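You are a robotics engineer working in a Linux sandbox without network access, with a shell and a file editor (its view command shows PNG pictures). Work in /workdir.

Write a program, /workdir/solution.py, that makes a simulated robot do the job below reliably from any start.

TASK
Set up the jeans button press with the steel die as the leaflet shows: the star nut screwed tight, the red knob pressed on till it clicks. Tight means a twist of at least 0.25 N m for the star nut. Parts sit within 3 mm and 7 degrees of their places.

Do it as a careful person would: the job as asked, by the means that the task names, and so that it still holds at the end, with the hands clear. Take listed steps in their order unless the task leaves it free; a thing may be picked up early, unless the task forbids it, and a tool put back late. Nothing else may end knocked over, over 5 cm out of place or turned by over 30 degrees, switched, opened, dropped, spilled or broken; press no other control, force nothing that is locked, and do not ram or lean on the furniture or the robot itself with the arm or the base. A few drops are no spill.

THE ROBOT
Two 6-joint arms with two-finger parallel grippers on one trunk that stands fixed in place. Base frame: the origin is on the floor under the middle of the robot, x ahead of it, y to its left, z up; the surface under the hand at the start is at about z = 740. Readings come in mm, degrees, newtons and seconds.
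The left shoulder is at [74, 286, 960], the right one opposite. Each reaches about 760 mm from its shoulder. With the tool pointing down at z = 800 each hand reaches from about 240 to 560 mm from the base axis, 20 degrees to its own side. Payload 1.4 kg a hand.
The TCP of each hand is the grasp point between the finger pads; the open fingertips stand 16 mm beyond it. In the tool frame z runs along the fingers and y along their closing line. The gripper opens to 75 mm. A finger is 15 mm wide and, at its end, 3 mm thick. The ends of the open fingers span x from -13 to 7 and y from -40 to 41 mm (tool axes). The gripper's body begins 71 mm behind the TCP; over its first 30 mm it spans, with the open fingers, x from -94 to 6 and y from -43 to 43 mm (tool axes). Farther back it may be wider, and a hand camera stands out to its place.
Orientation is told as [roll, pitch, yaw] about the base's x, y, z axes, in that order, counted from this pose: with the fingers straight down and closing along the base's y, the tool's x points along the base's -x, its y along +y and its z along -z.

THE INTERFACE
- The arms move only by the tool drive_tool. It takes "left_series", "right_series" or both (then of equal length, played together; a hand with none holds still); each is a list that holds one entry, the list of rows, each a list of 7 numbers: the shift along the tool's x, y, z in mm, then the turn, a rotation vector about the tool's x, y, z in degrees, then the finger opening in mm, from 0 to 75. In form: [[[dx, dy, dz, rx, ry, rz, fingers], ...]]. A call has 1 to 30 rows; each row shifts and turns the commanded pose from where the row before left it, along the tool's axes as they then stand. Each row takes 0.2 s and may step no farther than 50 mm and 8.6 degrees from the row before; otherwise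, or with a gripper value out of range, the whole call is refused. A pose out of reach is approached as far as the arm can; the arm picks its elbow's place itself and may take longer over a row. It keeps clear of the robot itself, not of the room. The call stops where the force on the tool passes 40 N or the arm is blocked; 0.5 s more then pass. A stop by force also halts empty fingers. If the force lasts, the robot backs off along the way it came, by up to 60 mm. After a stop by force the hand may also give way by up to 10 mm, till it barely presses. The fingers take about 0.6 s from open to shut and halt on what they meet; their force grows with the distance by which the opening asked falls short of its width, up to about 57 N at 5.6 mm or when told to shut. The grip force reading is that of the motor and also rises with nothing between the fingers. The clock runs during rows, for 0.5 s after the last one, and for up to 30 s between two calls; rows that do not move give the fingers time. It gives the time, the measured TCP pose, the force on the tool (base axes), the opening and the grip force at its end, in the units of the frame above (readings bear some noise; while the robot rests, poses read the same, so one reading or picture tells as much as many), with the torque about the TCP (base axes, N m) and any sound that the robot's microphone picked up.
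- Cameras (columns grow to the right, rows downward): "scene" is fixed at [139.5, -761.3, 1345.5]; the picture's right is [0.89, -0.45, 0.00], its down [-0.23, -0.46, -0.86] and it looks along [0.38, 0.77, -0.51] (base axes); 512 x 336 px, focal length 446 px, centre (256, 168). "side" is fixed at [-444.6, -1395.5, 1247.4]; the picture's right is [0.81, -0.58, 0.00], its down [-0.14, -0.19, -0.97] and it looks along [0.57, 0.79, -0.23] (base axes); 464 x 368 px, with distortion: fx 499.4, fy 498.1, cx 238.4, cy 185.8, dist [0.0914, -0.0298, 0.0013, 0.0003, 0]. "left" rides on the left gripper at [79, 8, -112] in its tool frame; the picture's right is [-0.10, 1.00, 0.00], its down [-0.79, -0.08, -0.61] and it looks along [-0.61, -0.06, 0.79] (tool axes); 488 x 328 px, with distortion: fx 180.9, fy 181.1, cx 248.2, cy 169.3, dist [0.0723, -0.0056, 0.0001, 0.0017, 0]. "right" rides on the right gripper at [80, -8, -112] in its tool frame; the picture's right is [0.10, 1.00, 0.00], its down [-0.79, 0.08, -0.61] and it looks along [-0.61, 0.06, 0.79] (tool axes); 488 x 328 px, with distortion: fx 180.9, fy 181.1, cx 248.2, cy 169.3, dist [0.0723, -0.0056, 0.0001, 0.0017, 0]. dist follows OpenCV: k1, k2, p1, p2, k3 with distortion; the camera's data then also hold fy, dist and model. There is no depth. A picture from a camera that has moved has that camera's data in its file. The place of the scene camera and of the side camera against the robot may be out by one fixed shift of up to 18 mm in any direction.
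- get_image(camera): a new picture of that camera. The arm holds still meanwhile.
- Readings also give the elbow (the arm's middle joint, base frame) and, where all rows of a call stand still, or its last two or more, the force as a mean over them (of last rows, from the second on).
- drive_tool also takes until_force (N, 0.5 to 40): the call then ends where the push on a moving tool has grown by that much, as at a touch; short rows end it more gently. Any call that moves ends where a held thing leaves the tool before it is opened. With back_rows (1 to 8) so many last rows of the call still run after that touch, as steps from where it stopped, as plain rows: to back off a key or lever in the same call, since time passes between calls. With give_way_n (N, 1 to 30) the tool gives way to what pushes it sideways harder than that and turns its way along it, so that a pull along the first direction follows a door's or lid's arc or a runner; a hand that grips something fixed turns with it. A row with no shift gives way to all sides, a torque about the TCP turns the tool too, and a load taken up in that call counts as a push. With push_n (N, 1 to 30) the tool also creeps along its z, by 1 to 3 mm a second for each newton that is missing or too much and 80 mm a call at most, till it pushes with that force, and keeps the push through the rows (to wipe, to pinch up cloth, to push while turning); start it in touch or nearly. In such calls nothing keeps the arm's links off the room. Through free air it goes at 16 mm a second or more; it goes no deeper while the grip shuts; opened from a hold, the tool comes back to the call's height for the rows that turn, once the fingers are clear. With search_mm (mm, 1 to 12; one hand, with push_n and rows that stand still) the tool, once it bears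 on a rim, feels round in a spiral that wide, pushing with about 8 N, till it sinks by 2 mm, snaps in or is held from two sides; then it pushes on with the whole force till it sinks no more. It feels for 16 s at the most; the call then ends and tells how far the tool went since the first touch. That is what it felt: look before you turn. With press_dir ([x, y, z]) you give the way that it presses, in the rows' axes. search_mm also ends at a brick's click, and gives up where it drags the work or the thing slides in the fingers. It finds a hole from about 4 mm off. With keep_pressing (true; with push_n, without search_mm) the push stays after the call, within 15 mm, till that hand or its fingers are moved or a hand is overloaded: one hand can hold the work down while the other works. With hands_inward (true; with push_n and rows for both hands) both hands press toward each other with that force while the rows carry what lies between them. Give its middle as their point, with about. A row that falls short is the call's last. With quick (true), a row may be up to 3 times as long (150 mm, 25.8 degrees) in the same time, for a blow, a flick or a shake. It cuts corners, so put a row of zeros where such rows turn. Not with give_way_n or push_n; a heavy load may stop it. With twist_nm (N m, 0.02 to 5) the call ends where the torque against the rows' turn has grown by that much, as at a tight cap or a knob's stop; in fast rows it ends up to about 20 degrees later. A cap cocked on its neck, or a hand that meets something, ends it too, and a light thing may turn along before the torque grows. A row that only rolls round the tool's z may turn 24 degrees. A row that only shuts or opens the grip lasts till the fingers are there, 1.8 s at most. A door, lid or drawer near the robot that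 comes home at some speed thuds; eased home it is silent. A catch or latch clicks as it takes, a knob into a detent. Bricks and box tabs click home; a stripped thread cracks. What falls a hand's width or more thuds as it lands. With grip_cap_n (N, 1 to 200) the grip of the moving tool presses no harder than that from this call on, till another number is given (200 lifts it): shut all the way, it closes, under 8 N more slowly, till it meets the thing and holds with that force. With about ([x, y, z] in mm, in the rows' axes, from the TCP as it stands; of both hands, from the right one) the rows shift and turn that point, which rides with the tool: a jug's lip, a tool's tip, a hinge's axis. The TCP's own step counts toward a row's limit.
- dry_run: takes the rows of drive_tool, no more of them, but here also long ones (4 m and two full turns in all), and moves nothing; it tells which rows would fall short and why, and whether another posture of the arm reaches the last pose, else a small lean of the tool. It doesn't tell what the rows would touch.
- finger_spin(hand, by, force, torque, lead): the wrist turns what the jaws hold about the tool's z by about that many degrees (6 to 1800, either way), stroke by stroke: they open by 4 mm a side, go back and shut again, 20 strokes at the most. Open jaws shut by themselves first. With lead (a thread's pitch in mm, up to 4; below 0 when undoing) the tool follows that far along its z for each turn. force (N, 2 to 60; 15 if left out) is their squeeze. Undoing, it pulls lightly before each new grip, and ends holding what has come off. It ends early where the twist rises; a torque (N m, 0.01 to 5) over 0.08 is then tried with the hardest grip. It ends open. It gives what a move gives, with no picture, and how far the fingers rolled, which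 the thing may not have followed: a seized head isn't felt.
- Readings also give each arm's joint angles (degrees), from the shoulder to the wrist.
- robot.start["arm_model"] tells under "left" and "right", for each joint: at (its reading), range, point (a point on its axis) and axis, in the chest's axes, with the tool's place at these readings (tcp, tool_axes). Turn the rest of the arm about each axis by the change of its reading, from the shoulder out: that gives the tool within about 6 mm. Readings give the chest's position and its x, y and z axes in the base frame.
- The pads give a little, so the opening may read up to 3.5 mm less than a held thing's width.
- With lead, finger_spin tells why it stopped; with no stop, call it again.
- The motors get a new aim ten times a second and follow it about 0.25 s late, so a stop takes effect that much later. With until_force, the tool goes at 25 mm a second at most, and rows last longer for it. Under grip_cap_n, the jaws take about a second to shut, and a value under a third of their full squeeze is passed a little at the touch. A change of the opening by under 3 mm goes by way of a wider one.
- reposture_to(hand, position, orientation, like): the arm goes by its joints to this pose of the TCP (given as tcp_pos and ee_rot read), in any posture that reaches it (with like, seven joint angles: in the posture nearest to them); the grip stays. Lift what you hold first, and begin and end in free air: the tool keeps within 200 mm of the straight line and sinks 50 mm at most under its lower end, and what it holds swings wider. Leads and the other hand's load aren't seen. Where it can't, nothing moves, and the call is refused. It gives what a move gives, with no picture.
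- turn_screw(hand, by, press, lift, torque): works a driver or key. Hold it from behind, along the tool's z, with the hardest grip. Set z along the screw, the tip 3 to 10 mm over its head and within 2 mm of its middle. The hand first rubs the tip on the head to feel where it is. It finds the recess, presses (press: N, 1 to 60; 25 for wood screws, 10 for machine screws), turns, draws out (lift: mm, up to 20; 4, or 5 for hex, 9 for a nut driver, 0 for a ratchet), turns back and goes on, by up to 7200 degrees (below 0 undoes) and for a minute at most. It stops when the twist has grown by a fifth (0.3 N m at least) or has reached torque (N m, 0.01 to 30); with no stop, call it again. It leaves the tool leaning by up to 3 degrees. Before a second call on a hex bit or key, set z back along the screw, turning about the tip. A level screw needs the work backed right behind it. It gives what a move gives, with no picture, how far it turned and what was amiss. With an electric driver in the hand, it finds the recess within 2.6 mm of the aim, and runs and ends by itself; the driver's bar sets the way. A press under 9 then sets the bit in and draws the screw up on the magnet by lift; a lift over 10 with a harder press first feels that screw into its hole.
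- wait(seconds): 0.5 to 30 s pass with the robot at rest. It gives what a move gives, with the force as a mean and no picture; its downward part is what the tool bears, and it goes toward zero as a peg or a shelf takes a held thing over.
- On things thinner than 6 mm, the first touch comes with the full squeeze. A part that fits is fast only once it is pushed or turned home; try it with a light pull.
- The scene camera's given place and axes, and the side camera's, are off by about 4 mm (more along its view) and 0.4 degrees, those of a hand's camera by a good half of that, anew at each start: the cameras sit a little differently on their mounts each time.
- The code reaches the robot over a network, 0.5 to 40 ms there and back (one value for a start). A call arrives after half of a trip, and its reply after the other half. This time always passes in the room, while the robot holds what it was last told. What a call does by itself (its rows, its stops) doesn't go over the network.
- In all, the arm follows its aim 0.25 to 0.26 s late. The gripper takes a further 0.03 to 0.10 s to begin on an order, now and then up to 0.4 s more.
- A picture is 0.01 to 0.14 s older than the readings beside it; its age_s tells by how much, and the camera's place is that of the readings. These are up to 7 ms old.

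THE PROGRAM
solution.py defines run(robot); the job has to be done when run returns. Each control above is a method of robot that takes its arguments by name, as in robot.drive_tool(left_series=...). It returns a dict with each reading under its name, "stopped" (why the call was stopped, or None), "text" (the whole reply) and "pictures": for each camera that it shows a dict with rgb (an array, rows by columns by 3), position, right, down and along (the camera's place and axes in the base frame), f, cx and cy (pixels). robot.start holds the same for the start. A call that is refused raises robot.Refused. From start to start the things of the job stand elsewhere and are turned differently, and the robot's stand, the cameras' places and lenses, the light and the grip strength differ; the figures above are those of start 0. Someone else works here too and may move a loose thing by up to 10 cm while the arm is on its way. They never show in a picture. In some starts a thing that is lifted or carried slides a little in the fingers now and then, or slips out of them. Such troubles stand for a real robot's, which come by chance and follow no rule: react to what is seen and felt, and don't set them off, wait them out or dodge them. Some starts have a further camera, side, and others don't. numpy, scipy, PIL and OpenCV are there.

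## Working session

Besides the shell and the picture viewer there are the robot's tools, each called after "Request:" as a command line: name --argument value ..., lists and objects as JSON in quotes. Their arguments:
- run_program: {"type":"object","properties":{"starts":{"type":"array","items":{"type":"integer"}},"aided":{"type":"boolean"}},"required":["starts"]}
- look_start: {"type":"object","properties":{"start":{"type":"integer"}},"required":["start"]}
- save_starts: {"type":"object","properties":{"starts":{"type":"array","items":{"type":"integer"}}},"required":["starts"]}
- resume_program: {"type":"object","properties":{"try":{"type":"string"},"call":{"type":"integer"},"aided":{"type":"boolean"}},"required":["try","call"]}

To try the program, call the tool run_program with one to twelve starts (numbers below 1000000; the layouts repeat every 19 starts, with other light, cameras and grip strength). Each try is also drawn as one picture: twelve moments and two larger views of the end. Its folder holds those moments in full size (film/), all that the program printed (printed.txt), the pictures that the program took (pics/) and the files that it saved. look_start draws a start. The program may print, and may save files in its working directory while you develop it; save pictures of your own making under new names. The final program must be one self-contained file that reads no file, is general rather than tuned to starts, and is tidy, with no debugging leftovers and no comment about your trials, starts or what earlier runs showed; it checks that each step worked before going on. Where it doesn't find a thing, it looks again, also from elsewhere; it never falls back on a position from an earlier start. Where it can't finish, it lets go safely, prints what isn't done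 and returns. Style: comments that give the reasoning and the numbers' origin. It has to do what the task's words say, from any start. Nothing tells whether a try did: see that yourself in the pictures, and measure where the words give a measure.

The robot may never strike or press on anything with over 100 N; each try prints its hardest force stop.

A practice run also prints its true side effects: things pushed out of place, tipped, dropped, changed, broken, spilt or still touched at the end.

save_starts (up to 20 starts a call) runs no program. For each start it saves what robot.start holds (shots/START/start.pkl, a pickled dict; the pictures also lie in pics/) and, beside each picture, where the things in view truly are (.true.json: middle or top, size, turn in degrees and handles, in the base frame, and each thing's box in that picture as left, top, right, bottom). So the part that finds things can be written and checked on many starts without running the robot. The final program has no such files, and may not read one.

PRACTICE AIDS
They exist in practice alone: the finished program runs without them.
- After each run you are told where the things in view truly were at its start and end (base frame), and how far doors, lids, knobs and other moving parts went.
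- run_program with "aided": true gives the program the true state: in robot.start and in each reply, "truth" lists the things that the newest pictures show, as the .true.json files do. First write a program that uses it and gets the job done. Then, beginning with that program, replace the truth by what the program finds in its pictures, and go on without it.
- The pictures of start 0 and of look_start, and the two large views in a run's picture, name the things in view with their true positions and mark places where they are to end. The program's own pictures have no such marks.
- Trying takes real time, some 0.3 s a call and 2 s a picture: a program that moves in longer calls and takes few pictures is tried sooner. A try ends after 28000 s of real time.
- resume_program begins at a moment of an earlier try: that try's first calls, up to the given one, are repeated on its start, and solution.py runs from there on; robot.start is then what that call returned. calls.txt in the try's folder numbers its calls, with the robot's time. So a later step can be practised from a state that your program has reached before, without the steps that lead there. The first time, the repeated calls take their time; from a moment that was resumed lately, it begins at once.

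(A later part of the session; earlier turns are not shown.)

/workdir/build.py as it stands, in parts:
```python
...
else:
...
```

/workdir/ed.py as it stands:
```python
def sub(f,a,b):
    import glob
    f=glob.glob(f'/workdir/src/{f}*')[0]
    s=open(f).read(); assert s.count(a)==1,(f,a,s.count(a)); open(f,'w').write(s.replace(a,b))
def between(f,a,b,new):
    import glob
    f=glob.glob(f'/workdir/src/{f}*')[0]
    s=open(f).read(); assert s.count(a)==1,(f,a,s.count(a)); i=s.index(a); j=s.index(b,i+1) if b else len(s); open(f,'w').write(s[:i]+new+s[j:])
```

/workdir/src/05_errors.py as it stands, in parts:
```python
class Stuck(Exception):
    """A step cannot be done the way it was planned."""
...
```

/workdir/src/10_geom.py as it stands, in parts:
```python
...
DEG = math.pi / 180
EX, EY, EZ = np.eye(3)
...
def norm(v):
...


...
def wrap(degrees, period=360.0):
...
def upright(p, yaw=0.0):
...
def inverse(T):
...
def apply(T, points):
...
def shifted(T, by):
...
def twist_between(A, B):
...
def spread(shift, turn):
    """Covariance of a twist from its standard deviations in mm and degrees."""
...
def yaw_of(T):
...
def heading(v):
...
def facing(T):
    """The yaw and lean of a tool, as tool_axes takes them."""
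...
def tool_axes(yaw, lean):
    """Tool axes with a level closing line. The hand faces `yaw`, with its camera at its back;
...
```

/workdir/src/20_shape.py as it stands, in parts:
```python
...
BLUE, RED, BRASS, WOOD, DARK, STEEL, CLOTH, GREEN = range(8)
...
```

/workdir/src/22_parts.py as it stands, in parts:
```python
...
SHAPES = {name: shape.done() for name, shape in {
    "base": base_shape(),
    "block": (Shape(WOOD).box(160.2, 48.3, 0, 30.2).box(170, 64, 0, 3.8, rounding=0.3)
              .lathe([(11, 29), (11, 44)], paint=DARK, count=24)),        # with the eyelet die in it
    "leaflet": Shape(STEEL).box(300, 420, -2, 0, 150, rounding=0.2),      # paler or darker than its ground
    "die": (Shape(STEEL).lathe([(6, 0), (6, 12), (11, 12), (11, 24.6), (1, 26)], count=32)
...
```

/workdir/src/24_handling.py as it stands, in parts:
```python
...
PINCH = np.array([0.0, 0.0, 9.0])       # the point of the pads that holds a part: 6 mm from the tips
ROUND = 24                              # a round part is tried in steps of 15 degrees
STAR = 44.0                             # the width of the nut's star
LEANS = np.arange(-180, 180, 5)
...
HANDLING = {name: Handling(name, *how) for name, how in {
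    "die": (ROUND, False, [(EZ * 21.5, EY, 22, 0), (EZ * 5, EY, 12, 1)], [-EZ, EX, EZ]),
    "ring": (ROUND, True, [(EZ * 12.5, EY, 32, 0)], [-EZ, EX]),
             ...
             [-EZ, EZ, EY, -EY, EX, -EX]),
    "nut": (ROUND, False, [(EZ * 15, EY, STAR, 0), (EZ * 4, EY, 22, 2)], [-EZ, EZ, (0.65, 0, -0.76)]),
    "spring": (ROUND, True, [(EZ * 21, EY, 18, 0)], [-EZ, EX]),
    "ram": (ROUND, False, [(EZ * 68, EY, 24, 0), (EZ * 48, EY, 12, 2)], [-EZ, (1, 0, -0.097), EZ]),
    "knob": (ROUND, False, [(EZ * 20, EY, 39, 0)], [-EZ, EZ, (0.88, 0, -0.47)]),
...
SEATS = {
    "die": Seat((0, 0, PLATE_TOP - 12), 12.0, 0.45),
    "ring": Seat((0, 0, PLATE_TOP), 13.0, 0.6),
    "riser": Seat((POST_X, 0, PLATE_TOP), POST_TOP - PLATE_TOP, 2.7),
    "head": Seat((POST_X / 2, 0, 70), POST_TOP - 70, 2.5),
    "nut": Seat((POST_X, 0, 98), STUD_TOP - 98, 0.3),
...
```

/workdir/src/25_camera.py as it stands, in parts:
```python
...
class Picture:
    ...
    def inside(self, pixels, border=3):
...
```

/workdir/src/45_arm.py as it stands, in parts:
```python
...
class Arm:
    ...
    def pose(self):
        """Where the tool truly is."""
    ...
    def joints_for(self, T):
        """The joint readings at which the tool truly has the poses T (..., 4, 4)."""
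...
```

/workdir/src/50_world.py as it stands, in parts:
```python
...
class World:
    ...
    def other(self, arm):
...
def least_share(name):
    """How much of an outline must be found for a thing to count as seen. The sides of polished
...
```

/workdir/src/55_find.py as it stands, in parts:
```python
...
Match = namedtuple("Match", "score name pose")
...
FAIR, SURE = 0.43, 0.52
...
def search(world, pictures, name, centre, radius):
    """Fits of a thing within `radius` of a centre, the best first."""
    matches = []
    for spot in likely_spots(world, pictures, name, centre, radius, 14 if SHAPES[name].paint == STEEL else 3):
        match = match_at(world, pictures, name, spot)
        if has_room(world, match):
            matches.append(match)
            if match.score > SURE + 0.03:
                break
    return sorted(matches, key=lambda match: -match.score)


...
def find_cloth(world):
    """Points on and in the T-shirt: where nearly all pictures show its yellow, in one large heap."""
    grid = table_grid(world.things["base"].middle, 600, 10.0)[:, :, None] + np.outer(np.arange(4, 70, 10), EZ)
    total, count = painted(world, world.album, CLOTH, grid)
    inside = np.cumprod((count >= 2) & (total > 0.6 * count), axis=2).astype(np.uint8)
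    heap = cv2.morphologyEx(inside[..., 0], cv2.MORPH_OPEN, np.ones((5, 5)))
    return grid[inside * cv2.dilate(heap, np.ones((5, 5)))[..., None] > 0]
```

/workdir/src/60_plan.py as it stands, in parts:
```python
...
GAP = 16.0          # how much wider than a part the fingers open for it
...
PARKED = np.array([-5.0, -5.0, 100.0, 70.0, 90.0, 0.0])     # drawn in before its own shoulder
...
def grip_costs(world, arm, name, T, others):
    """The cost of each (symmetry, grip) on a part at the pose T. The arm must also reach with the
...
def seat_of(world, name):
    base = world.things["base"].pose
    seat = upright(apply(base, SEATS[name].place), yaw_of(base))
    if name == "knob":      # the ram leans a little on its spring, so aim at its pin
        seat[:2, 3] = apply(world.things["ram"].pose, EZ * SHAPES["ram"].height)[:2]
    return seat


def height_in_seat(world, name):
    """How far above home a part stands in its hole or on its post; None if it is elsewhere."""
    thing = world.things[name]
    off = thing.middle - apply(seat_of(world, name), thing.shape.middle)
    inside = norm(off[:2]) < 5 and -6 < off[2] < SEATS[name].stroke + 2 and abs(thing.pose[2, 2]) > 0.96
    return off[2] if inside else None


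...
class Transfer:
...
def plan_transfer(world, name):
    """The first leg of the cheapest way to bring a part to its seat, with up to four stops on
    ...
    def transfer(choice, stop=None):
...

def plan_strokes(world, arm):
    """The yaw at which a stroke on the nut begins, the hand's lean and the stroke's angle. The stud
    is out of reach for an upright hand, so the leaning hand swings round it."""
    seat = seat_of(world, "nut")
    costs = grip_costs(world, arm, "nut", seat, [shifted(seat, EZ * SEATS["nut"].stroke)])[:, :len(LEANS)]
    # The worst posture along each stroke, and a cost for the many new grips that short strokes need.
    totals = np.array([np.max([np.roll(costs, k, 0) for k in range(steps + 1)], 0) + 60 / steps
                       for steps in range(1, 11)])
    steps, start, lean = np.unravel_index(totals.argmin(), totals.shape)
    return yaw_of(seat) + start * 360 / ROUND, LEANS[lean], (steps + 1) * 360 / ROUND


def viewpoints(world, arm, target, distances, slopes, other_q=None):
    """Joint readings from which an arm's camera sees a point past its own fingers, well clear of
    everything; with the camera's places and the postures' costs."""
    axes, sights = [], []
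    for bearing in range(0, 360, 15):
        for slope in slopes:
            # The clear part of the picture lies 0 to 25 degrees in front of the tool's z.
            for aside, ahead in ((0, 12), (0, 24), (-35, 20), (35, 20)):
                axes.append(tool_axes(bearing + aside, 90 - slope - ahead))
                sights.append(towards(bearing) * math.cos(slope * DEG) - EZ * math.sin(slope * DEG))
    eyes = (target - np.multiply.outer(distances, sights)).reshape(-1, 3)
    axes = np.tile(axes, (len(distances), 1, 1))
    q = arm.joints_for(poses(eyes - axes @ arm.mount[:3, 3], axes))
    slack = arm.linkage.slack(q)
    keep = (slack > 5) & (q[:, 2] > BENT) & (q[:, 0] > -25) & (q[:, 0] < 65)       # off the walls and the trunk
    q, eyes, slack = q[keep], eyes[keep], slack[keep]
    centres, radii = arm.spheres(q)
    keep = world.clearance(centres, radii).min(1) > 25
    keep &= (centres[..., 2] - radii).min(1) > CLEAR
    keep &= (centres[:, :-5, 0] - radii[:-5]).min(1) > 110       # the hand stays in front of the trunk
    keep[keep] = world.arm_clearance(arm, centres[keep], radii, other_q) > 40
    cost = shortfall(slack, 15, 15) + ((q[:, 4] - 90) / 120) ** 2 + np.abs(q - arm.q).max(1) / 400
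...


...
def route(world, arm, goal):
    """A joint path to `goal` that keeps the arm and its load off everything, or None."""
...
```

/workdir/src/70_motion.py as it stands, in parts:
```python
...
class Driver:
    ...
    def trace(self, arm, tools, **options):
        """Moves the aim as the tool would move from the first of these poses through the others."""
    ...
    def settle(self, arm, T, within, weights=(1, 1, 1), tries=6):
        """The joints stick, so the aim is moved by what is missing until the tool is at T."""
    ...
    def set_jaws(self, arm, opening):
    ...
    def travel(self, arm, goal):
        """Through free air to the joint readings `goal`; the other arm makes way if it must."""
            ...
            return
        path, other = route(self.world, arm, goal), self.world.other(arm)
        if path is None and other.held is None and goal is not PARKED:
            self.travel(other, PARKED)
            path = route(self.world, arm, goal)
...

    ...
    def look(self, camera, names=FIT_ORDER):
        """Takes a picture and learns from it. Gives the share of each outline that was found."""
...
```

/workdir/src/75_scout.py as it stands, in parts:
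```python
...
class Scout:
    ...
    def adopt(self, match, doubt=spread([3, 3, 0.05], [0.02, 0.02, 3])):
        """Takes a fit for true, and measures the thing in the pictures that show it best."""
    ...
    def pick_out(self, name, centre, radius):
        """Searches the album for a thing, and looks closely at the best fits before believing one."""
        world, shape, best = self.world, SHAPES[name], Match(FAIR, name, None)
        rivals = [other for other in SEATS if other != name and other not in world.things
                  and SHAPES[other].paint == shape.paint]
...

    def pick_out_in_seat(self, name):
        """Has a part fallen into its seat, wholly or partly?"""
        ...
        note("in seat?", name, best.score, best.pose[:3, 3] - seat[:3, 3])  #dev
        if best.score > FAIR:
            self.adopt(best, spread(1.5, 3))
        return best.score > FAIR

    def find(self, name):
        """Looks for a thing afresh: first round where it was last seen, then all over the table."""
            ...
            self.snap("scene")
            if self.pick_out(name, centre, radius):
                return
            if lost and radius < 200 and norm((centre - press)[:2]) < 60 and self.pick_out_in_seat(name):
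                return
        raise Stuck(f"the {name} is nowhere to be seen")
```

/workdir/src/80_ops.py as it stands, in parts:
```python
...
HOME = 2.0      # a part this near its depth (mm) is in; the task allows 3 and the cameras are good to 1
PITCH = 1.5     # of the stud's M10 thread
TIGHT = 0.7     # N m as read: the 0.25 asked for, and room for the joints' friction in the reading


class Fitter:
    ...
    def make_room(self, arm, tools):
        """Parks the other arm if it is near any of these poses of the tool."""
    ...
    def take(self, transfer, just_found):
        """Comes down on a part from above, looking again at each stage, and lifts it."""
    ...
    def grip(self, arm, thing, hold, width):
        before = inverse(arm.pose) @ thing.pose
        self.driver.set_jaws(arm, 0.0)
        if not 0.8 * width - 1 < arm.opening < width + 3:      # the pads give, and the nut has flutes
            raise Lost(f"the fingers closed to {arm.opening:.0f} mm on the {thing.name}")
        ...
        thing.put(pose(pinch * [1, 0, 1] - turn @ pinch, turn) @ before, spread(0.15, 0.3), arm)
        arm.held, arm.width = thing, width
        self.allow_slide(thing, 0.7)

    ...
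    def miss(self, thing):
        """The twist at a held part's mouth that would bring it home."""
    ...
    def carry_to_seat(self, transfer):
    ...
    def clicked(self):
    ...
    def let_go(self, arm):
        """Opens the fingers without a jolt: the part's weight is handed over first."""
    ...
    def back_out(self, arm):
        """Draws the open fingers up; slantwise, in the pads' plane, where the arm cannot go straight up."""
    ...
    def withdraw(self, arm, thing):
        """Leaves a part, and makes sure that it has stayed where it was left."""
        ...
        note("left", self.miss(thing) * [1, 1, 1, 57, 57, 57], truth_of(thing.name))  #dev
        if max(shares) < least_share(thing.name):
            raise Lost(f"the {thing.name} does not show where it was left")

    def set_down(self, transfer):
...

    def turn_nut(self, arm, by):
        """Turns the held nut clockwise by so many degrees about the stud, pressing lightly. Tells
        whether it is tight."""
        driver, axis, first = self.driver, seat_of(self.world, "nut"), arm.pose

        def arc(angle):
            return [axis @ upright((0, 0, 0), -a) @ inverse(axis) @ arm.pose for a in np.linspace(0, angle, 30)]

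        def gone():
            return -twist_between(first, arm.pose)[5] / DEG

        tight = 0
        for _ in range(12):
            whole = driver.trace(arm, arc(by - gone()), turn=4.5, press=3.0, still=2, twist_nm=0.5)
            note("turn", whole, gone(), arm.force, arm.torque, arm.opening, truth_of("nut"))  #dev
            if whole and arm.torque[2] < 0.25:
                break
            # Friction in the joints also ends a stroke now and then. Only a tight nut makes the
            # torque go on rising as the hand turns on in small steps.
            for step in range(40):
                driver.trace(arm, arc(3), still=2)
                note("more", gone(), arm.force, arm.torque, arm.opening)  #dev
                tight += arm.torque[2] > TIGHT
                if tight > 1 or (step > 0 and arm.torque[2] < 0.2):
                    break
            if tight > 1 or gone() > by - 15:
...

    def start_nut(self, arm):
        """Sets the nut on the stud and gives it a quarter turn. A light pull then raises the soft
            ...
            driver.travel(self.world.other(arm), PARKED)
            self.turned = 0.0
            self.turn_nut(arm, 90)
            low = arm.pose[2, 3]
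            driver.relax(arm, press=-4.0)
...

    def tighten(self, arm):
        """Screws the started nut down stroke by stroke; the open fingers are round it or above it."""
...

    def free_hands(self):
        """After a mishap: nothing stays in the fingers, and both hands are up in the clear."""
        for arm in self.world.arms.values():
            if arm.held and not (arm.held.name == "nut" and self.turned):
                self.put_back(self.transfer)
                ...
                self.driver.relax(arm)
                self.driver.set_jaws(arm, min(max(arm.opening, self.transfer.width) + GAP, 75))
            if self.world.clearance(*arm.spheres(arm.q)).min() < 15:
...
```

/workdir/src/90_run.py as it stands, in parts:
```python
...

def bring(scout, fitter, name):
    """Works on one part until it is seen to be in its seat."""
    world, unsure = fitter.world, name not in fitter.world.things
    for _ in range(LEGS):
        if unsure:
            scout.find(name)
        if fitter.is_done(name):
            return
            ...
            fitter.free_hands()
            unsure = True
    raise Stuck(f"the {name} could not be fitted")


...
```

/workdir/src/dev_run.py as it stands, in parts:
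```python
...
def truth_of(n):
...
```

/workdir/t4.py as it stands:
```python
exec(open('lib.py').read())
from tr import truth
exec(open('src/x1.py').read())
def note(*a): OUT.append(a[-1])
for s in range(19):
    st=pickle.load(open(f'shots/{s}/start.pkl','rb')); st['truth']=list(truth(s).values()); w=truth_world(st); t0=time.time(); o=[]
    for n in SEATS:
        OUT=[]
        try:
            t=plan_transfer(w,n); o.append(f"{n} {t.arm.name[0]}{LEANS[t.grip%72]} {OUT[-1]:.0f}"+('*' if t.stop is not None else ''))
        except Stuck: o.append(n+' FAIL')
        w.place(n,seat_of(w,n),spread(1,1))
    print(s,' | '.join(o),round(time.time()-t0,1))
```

View /workdir/v/b.png

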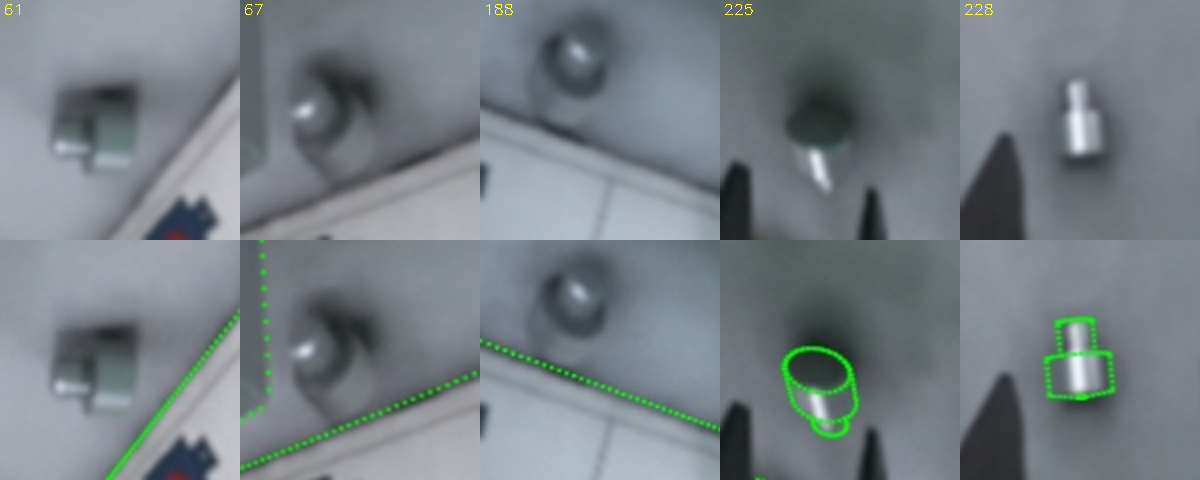

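View /workdir/v/a.png

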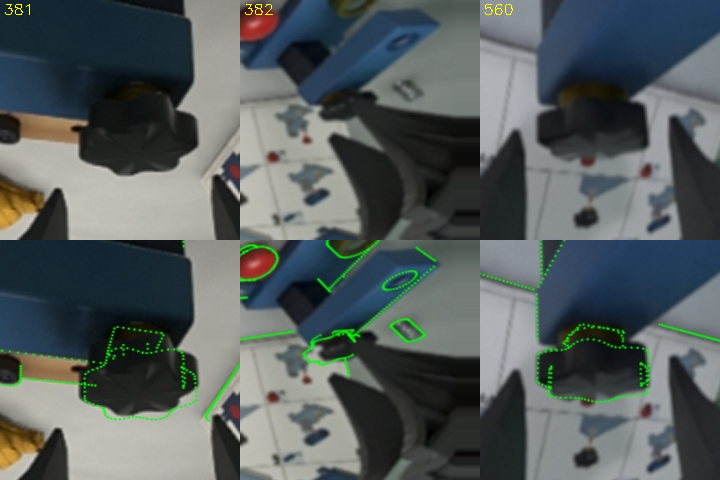

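```bash
cd /workdir; python3 - <<'E'
from ed import *
# grips
sub('24','[(EZ * 21.5, EY, 22, 0), (EZ * 5, EY, 12, 1)]','[(EZ * 21.5, EY, 22, 0), (EZ * 16.5, EY, 22, 1)]')
sub('24','(EZ * 4, EY, 22, 2)','(EZ * 11.5, EY, STAR, 2)')
sub('24','[(EZ * 68, EY, 24, 0), (EZ * 48, EY, 12, 2)]','[(EZ * 68, EY, 24, 0)]')
# travel
sub('70','''        if path is None and other.held is None and goal is not PARKED:
''','''        if path is None and other.held is None and route(self.world, other, PARKED):
''')
# cloth, candidates
sub('55','''    heap = cv2.morphologyEx(inside[..., 0], cv2.MORPH_OPEN, np.ones((5, 5)))
''','''    heap = cv2.morphologyEx(inside[..., 0], cv2.MORPH_CLOSE, np.ones((7, 7)))       # dark folds leave gaps
    heap = cv2.morphologyEx(heap, cv2.MORPH_OPEN, np.ones((6, 6)))
    inside[..., :2] |= heap[..., None]
''')
sub('55','''    return sorted(matches, key=lambda match: -match.score)
''','''    matches.sort(key=lambda match: -match.score)
    return [match for i, match in enumerate(matches) if all(norm((match.pose - better.pose)[:3, 3]) > 25 for better in matches[:i])]
''')
sub('75','''        world, shape, best = self.world, SHAPES[name], Match(FAIR, name, None)
''','''        world, shape = self.world, SHAPES[name]
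        best = Match(FAIR - 0.06 * (shape.paint == STEEL), name, None)      # a lying die is faint in a blurred camera
''')
sub('75','''        if best.score > FAIR:
            self.adopt(best, spread(1.5, 3))
        return best.score > FAIR
''','''        seen = best.score > FAIR - 0.06 * (SHAPES[name].paint == DARK)      # black on dark blue
        if seen:
            self.adopt(best, spread(1.5, 3))
        return seen
''')
between('80','    def turn_nut(self','    def start_nut(','''    def turn_nut(self, arm, by):
        """Turns the held nut clockwise by so many degrees about the stud, pressing lightly, or until
        it is tight. The robot's twist stop can come late, so where the nut may be about to seat it is
        turned in small steps and the torque is read after each."""
        axis, first, before = seat_of(self.world, "nut"), arm.pose, self.turned
        whole, readings = True, 0
        for _ in range(60):
            left = before + by - self.turned
            if self.tight or left < 5:
                break
            step = np.clip(SEATING - 150 - self.turned, min(8, left), left) if whole and arm.torque[2] < 0.25 else 3
            arc = [axis @ upright((0, 0, 0), -a) @ inverse(axis) @ arm.pose for a in np.linspace(0, step, 30)]
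            whole = self.driver.trace(arm, arc, turn=4.5, press=3.0, still=2, twist_nm=0.5)
            self.turned = before - twist_between(first, arm.pose)[5] / DEG
            readings += arm.torque[2] > TIGHT
            self.tight = readings > 1
            note("turn", whole, step, self.turned, arm.force, arm.torque, arm.opening, truth_of("nut"))  #dev

    def note_nut(self):
        """The started nut can only be on the stud, as low as its turns have brought it."""
        height = max(SEATS["nut"].stroke - self.turned / 360 * PITCH, 0)
        place = seat_of(self.world, "nut")[:3, 3] + EZ * height
        return self.world.place("nut", upright(place, yaw_of(self.world.things["nut"].pose)), spread(0.5, [0.5, 0.5, 5]))

''')
sub('80','''PITCH = 1.5     # of the stud's M10 thread
''','''PITCH = 1.5     # of the stud's M10 thread
SEATING = 1860  # degrees from the thread's start until the nut meets the head: 7.75 mm of thread
''')
sub('80','''            self.turned = 0.0
            self.turn_nut(arm, 90)
''','''            self.turn_nut(arm, 90)
''')
between('80','    def tighten(self','    def free_hands(','''    def tighten(self):
        """Screws the started nut down stroke by stroke. Gives the arm that did it."""
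        world, driver = self.world, self.driver
        arm, start, lean, span = plan_strokes(world)
        outward = heading(seat_of(world, "nut")[:3, 3] - arm.linkage.foot)
        note("strokes", arm.name, start, lean, span)  #dev

        def tool(yaw, lean):
            return pose(apply(nut.pose, EZ * 15), tool_axes(yaw, lean)) @ pose(-PINCH)

        nut = self.note_nut()
        while not self.tight:
            if self.turned > 2 * SEATING:
                self.turned = 0.0
                raise Stuck("the nut turns without getting tight")
            if norm(arm.pose[:3, 3] - nut.middle) > 25:
                self.free_hands()
                self.make_room(arm, [tool(start, lean), tool(start - span, lean)])
                arm.jaws = STAR + GAP
                driver.travel(arm, arm.joints_for(shifted(tool(start, lean), EZ * 22)))
            else:       # the open fingers swing back round the nut
                now, leaning = facing(arm.pose)
                way = np.linspace([wrap(now - outward), leaning], [wrap(start - outward), lean], 30)
                driver.trace(arm, [arm.pose, *(tool(outward + a, b) for a, b in way)])
            driver.look(arm.name, ["base", "head", "riser", "block", "nut"])
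            note("nut", self.turned, self.miss(nut)[:3], truth_of("nut"))  #dev
            driver.settle(arm, tool(start, lean), 1.5)
            turned, self.turned = self.turned, 0.0      # not started after all, if the fingers miss it
            self.grip(arm, nut, inverse(nut.pose) @ tool(start, lean), STAR)
            self.turned = turned
            self.turn_nut(arm, span)
            self.let_go(arm)
            self.note_nut()
        note("tight", self.turned)  #dev
        self.back_out(arm)

    def is_done(self, name):
        """Does the part stand in its seat, and is it fast if it has to be?"""
        if name == "nut":
            if self.tight and self.turned < SEATING - 360 * HOME / PITCH:
                raise Stuck("the nut has jammed before it met the head")
            return self.tight
        height = height_in_seat(self.world, name)
        if name == "knob":
            return height is not None and self.clicked()
        return height is not None and height < 1.5 * HOME

    def advance(self, name, just_found):
        """One leg of a part's way: to a stop on the table, into its seat, or down its thread."""
        thing, height = self.world.things[name], height_in_seat(self.world, name)
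        if name == "nut" and (self.turned or height is not None):
            # Where its turns are not known, its height tells them to within one.
            self.turned = self.turned or 360 * (1 + max(SEATS["nut"].stroke - height, 0) / PITCH)
            self.tighten()
            return
        self.transfer = plan_transfer(self.world, name)
        arm = self.transfer.arm
        self.take(self.transfer, just_found)
        if self.transfer.stop is None:
            self.carry_to_seat(self.transfer)
            {"nut": self.start_nut, "knob": self.press_on}.get(name, self.insert)(arm)
        else:
            self.set_down(self.transfer)
        self.let_go(arm)
        if not self.is_threaded(name):
            self.withdraw(arm, thing)

    def is_threaded(self, name):
        return name == "nut" and self.turned > 0

''')
sub('80','"""Screws the started nut down stroke by stroke. Gives the arm that did it."""','"""Screws the started nut down stroke by stroke."""')
sub('80','not (arm.held.name == "nut" and self.turned)','not self.is_threaded(arm.held.name)')
sub('80','min(max(arm.opening, self.transfer.width) + GAP, 75)','min(max(arm.opening, arm.width) + GAP, 75)')
sub('80','''        self.driver.set_jaws(arm, 0.0)
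''','''        arm.width = width
        self.driver.set_jaws(arm, 0.0)
''')
sub('80','arm.held, arm.width = thing, width','arm.held = thing')
sub('80','if max(shares) < least_share(thing.name):','if max(shares) < 0.8 * least_share(thing.name):')
between('60','def plan_strokes(','def viewpoints(','''def plan_strokes(world):
    """The arm for the strokes on the nut, the yaw at which they begin, the hand's lean and their angle.
    The stud is mostly out of reach for an upright hand, so the leaning hand swings round it."""
    seat, plans = seat_of(world, "nut"), []
    for arm in world.arms.values():
        costs = grip_costs(world, arm, "nut", seat, [shifted(seat, EZ * SEATS["nut"].stroke)])[:, :len(LEANS)]
        # The worst posture along each stroke, and a cost for the many new grips that short strokes need.
        totals = np.array([np.max([np.roll(costs, k, 0) for k in range(steps + 1)], 0) + 60 / steps
                           for steps in range(1, 11)])
        steps, start, lean = np.unravel_index(totals.argmin(), totals.shape)
        away = norm(arm.pose[:3, 3] - seat[:3, 3]) > 50       # the hand that is there already is preferred
        plans.append((totals.min() + 8 * away, arm, yaw_of(seat) + start * 360 / ROUND, LEANS[lean], (steps + 1) * 360 / ROUND))
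    return min(plans, key=lambda plan: plan[0])[1:]


''')
sub('90','            unsure = True\n','            unsure = not fitter.is_threaded(name)\n')
sub('90','''        bring(scout, fitter, name)
''','''        scout.follow_moved()
        bring(scout, fitter, name)
''')
sub('90','''        if unsure:
            scout.find(name)
''','''        if unsure and not scout.find(name):
            raise Stuck(f"the {name} is nowhere to be seen")
''')
between('75','''            if self.pick_out(name, centre, radius):
                return
''',None,'''            if self.pick_out(name, centre, radius):
                return True
            if name in SEATS and radius < 200 and norm((centre - press)[:2]) < 60 and self.pick_out_in_seat(name):
                return True
        return False

    def follow_moved(self):
        """Finds anew any loose thing that has stopped showing in its place, lest a hand run into it."""
        for name, thing in list(self.world.things.items()):
            if thing.misses > 3 and (name == "block" or height_in_seat(self.world, name) is None):
                note("EXC moved", name, truth_of(name))  #dev
                self.find(name)


''')
sub('60','''    if name == "knob":      # the ram leans a little on its spring, so aim at its pin
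''','''    if name == "knob" and height_in_seat(world, "ram") is not None:     # the ram leans a little on its spring
''')
sub('60','''    thing = world.things[name]
    off =''','''    if name not in world.things:
        return None
    thing = world.things[name]
    off =''')
E
python3 build.py && python3 t4.py | grep "^9 \|^12 " | cut -c1-60; grep -h "slid" runs/015_*/notes.txt | awk -F'[][]' '{split($6,a," "); if (a[1]^2+a[3]^2>4 || a[5]^2>9) print $2, $4, "|", $6}' | head; grep -h pull runs/01[45]_*/notes.txt | cut -d' ' -f3 | tr '\n' ' '; grep -c search runs/015_*/notes.txt
```

```text
2326 lines
9 die r165 75* | ring r5 1 | riser l35 3 | head l30 2 | nut 
12 die r-65 25* | ring r0 0 | riser l30 2 | head r25 1 | nut
167 0.38 0.52 0.39 |  2.92 -0.01  2.19 -0.01  2.11  0.02
458 0.34 0.45 0.46 |  2.26 -0.02 -1.85 -0.11  2.27  0.07
152 0.38 0.47 0.45 | -0.86 -0.01  1.95  0.02 -0.78 -0.01
1.51 1.09 1.36 1.97 1.17 runs/015_start0/notes.txt:0
runs/015_start10/notes.txt:1
runs/015_start12/notes.txt:0
runs/015_start15/notes.txt:0
runs/015_start4/notes.txt:0
runs/015_start9/notes.txt:0
```

```bash
cd /workdir && ls && wc -l src/* && cat src/90_run* && cat build.py && cat sm.sh && cat ed.py && ls runs | tail
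```

```text
build.py
c2.txt
cal.py
cal1.pkl
cal2.pkl
cal2.py
cal3.pkl
cal3.py
cal4.py
cal5.pkl
cal5.py
cal6.py
camfit.py
crop.py
e.py
ed.py
lg.py
lib.py
m1.py
mont.py
o0.txt
o1.txt
ov.py
par.sh
pics
pv.py
res0.pkl
res1.pkl
rp.py
runs
shots
sm.sh
solution.py
src
start0
t1.py
t10.py
t11.py
t12.py
t13.py
t14.py
t15.py
t16.py
t17.py
t18.py
t19.py
t2.py
t20.py
t21.py
t22.py
t23.py
t3.py
t4.py
t5.py
t6.py
t7.py
t8.py
t9.py
tr.py
v
    17 src/00_head.py
     8 src/05_errors.py
   129 src/10_geom.py
   147 src/20_shape.py
    40 src/22_parts.py
    63 src/24_handling.py
   137 src/25_camera.py
    77 src/30_kin.py
    77 src/40_state.py
   179 src/45_arm.py
   241 src/50_world.py
   204 src/55_find.py
   232 src/60_plan.py
   119 src/70_motion.py
   179 src/75_scout.py
   390 src/80_ops.py
    38 src/90_run.py
    16 src/dev_common.py
    33 src/dev_run.py
    22 src/e1.py
    31 src/e2.py
    15 src/e3.py
    30 src/e4.py
    57 src/kin0.py
    40 src/x1.py
     2 src/x2.py
     6 src/x3.py
  2529 total
# ----------------------------------------------------------------------------------------------
# The job
# ----------------------------------------------------------------------------------------------
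LEGS = 12       # for one part: stops on the table and new tries after mishaps


def bring(scout, fitter, name):
    """Works on one part until it is seen to be in its seat."""
    world, unsure = fitter.world, name not in fitter.world.things
    for _ in range(LEGS):
        if unsure and not scout.find(name):
            raise Stuck(f"the {name} is nowhere to be seen")
        if fitter.is_done(name):
            return
        try:
            fitter.advance(name, just_found=unsure)
            unsure = False
        except Stuck as trouble:
            print(f"{trouble}; trying again")
            note("EXC", repr(trouble), truth_of(name))  #dev
            fitter.free_hands()
            unsure = not fitter.is_threaded(name)
    raise Stuck(f"the {name} could not be fitted")


def run(robot):
    world = World(robot.start)
    driver = Driver(robot, world)
    scout, fitter = Scout(driver), Fitter(driver)
    scout.survey(robot.start)
    report(world)  #dev
    for name in SEATS:
        note("=====", name, {n: t.misses for n, t in world.things.items() if t.misses})  #dev
        scout.follow_moved()
        bring(scout, fitter, name)
    for arm in world.arms.values():
        driver.travel(arm, PARKED)
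    print("done")
import glob,sys,re
src=''.join(open(f).read() for f in sorted(glob.glob('/workdir/src/[0-9]*.py')))
if 'final' in sys.argv:
    src=''.join(l for l in src.splitlines(True) if not l.rstrip().endswith('#dev')).rstrip()+'\n'
else:
    src+=open('/workdir/src/dev_common.py').read()
    for f in sys.argv[1:]: src+=open(f'/workdir/src/{f}.py').read()
    src+=open('/workdir/src/dev_run.py').read()
open('/workdir/solution.py','w').write(src); compile(src,'solution.py','exec'); print(len(src.splitlines()),'lines')
import dis,builtins
code=compile(src,'solution.py','exec'); G={}; exec(code,G)
def walk(c):
    for i in dis.get_instructions(c):
        if i.opname=='LOAD_GLOBAL' and i.argval not in G and not hasattr(builtins,i.argval): print('UNDEFINED',i.argval,c.co_name)
    for k in c.co_consts:
        if hasattr(k,'co_code'): walk(k)
walk(code)
date; for r in runs/$1_*; do echo "## ${r#runs/}" $(grep -h RESULT $r/notes.txt | cut -d' ' -f3- | tr '\n' '|') $(grep ===== $r/notes.txt | tail -1) $(tail -1 $r/notes.txt); grep -h "DROPPED\|Error\|EXC\|^Stuck\|^Lost\|Refused\|\.Stuck\|\.Lost" $r/notes.txt | cut -c1-170 | head -${2:-6}; done
def sub(f,a,b):
    import glob
    f=glob.glob(f'/workdir/src/{f}*')[0]
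    s=open(f).read(); assert s.count(a)==1,(f,a,s.count(a)); open(f,'w').write(s.replace(a,b))
def between(f,a,b,new):
    import glob
    f=glob.glob(f'/workdir/src/{f}*')[0]
    s=open(f).read(); assert s.count(a)==1,(f,a,s.count(a)); i=s.index(a); j=s.index(b,i+1) if b else len(s); open(f,'w').write(s[:i]+new+s[j:])
013_start4
013_start9
014_start2
014_start3
015_start0
015_start10
015_start12
015_start15
015_start4
015_start9
```

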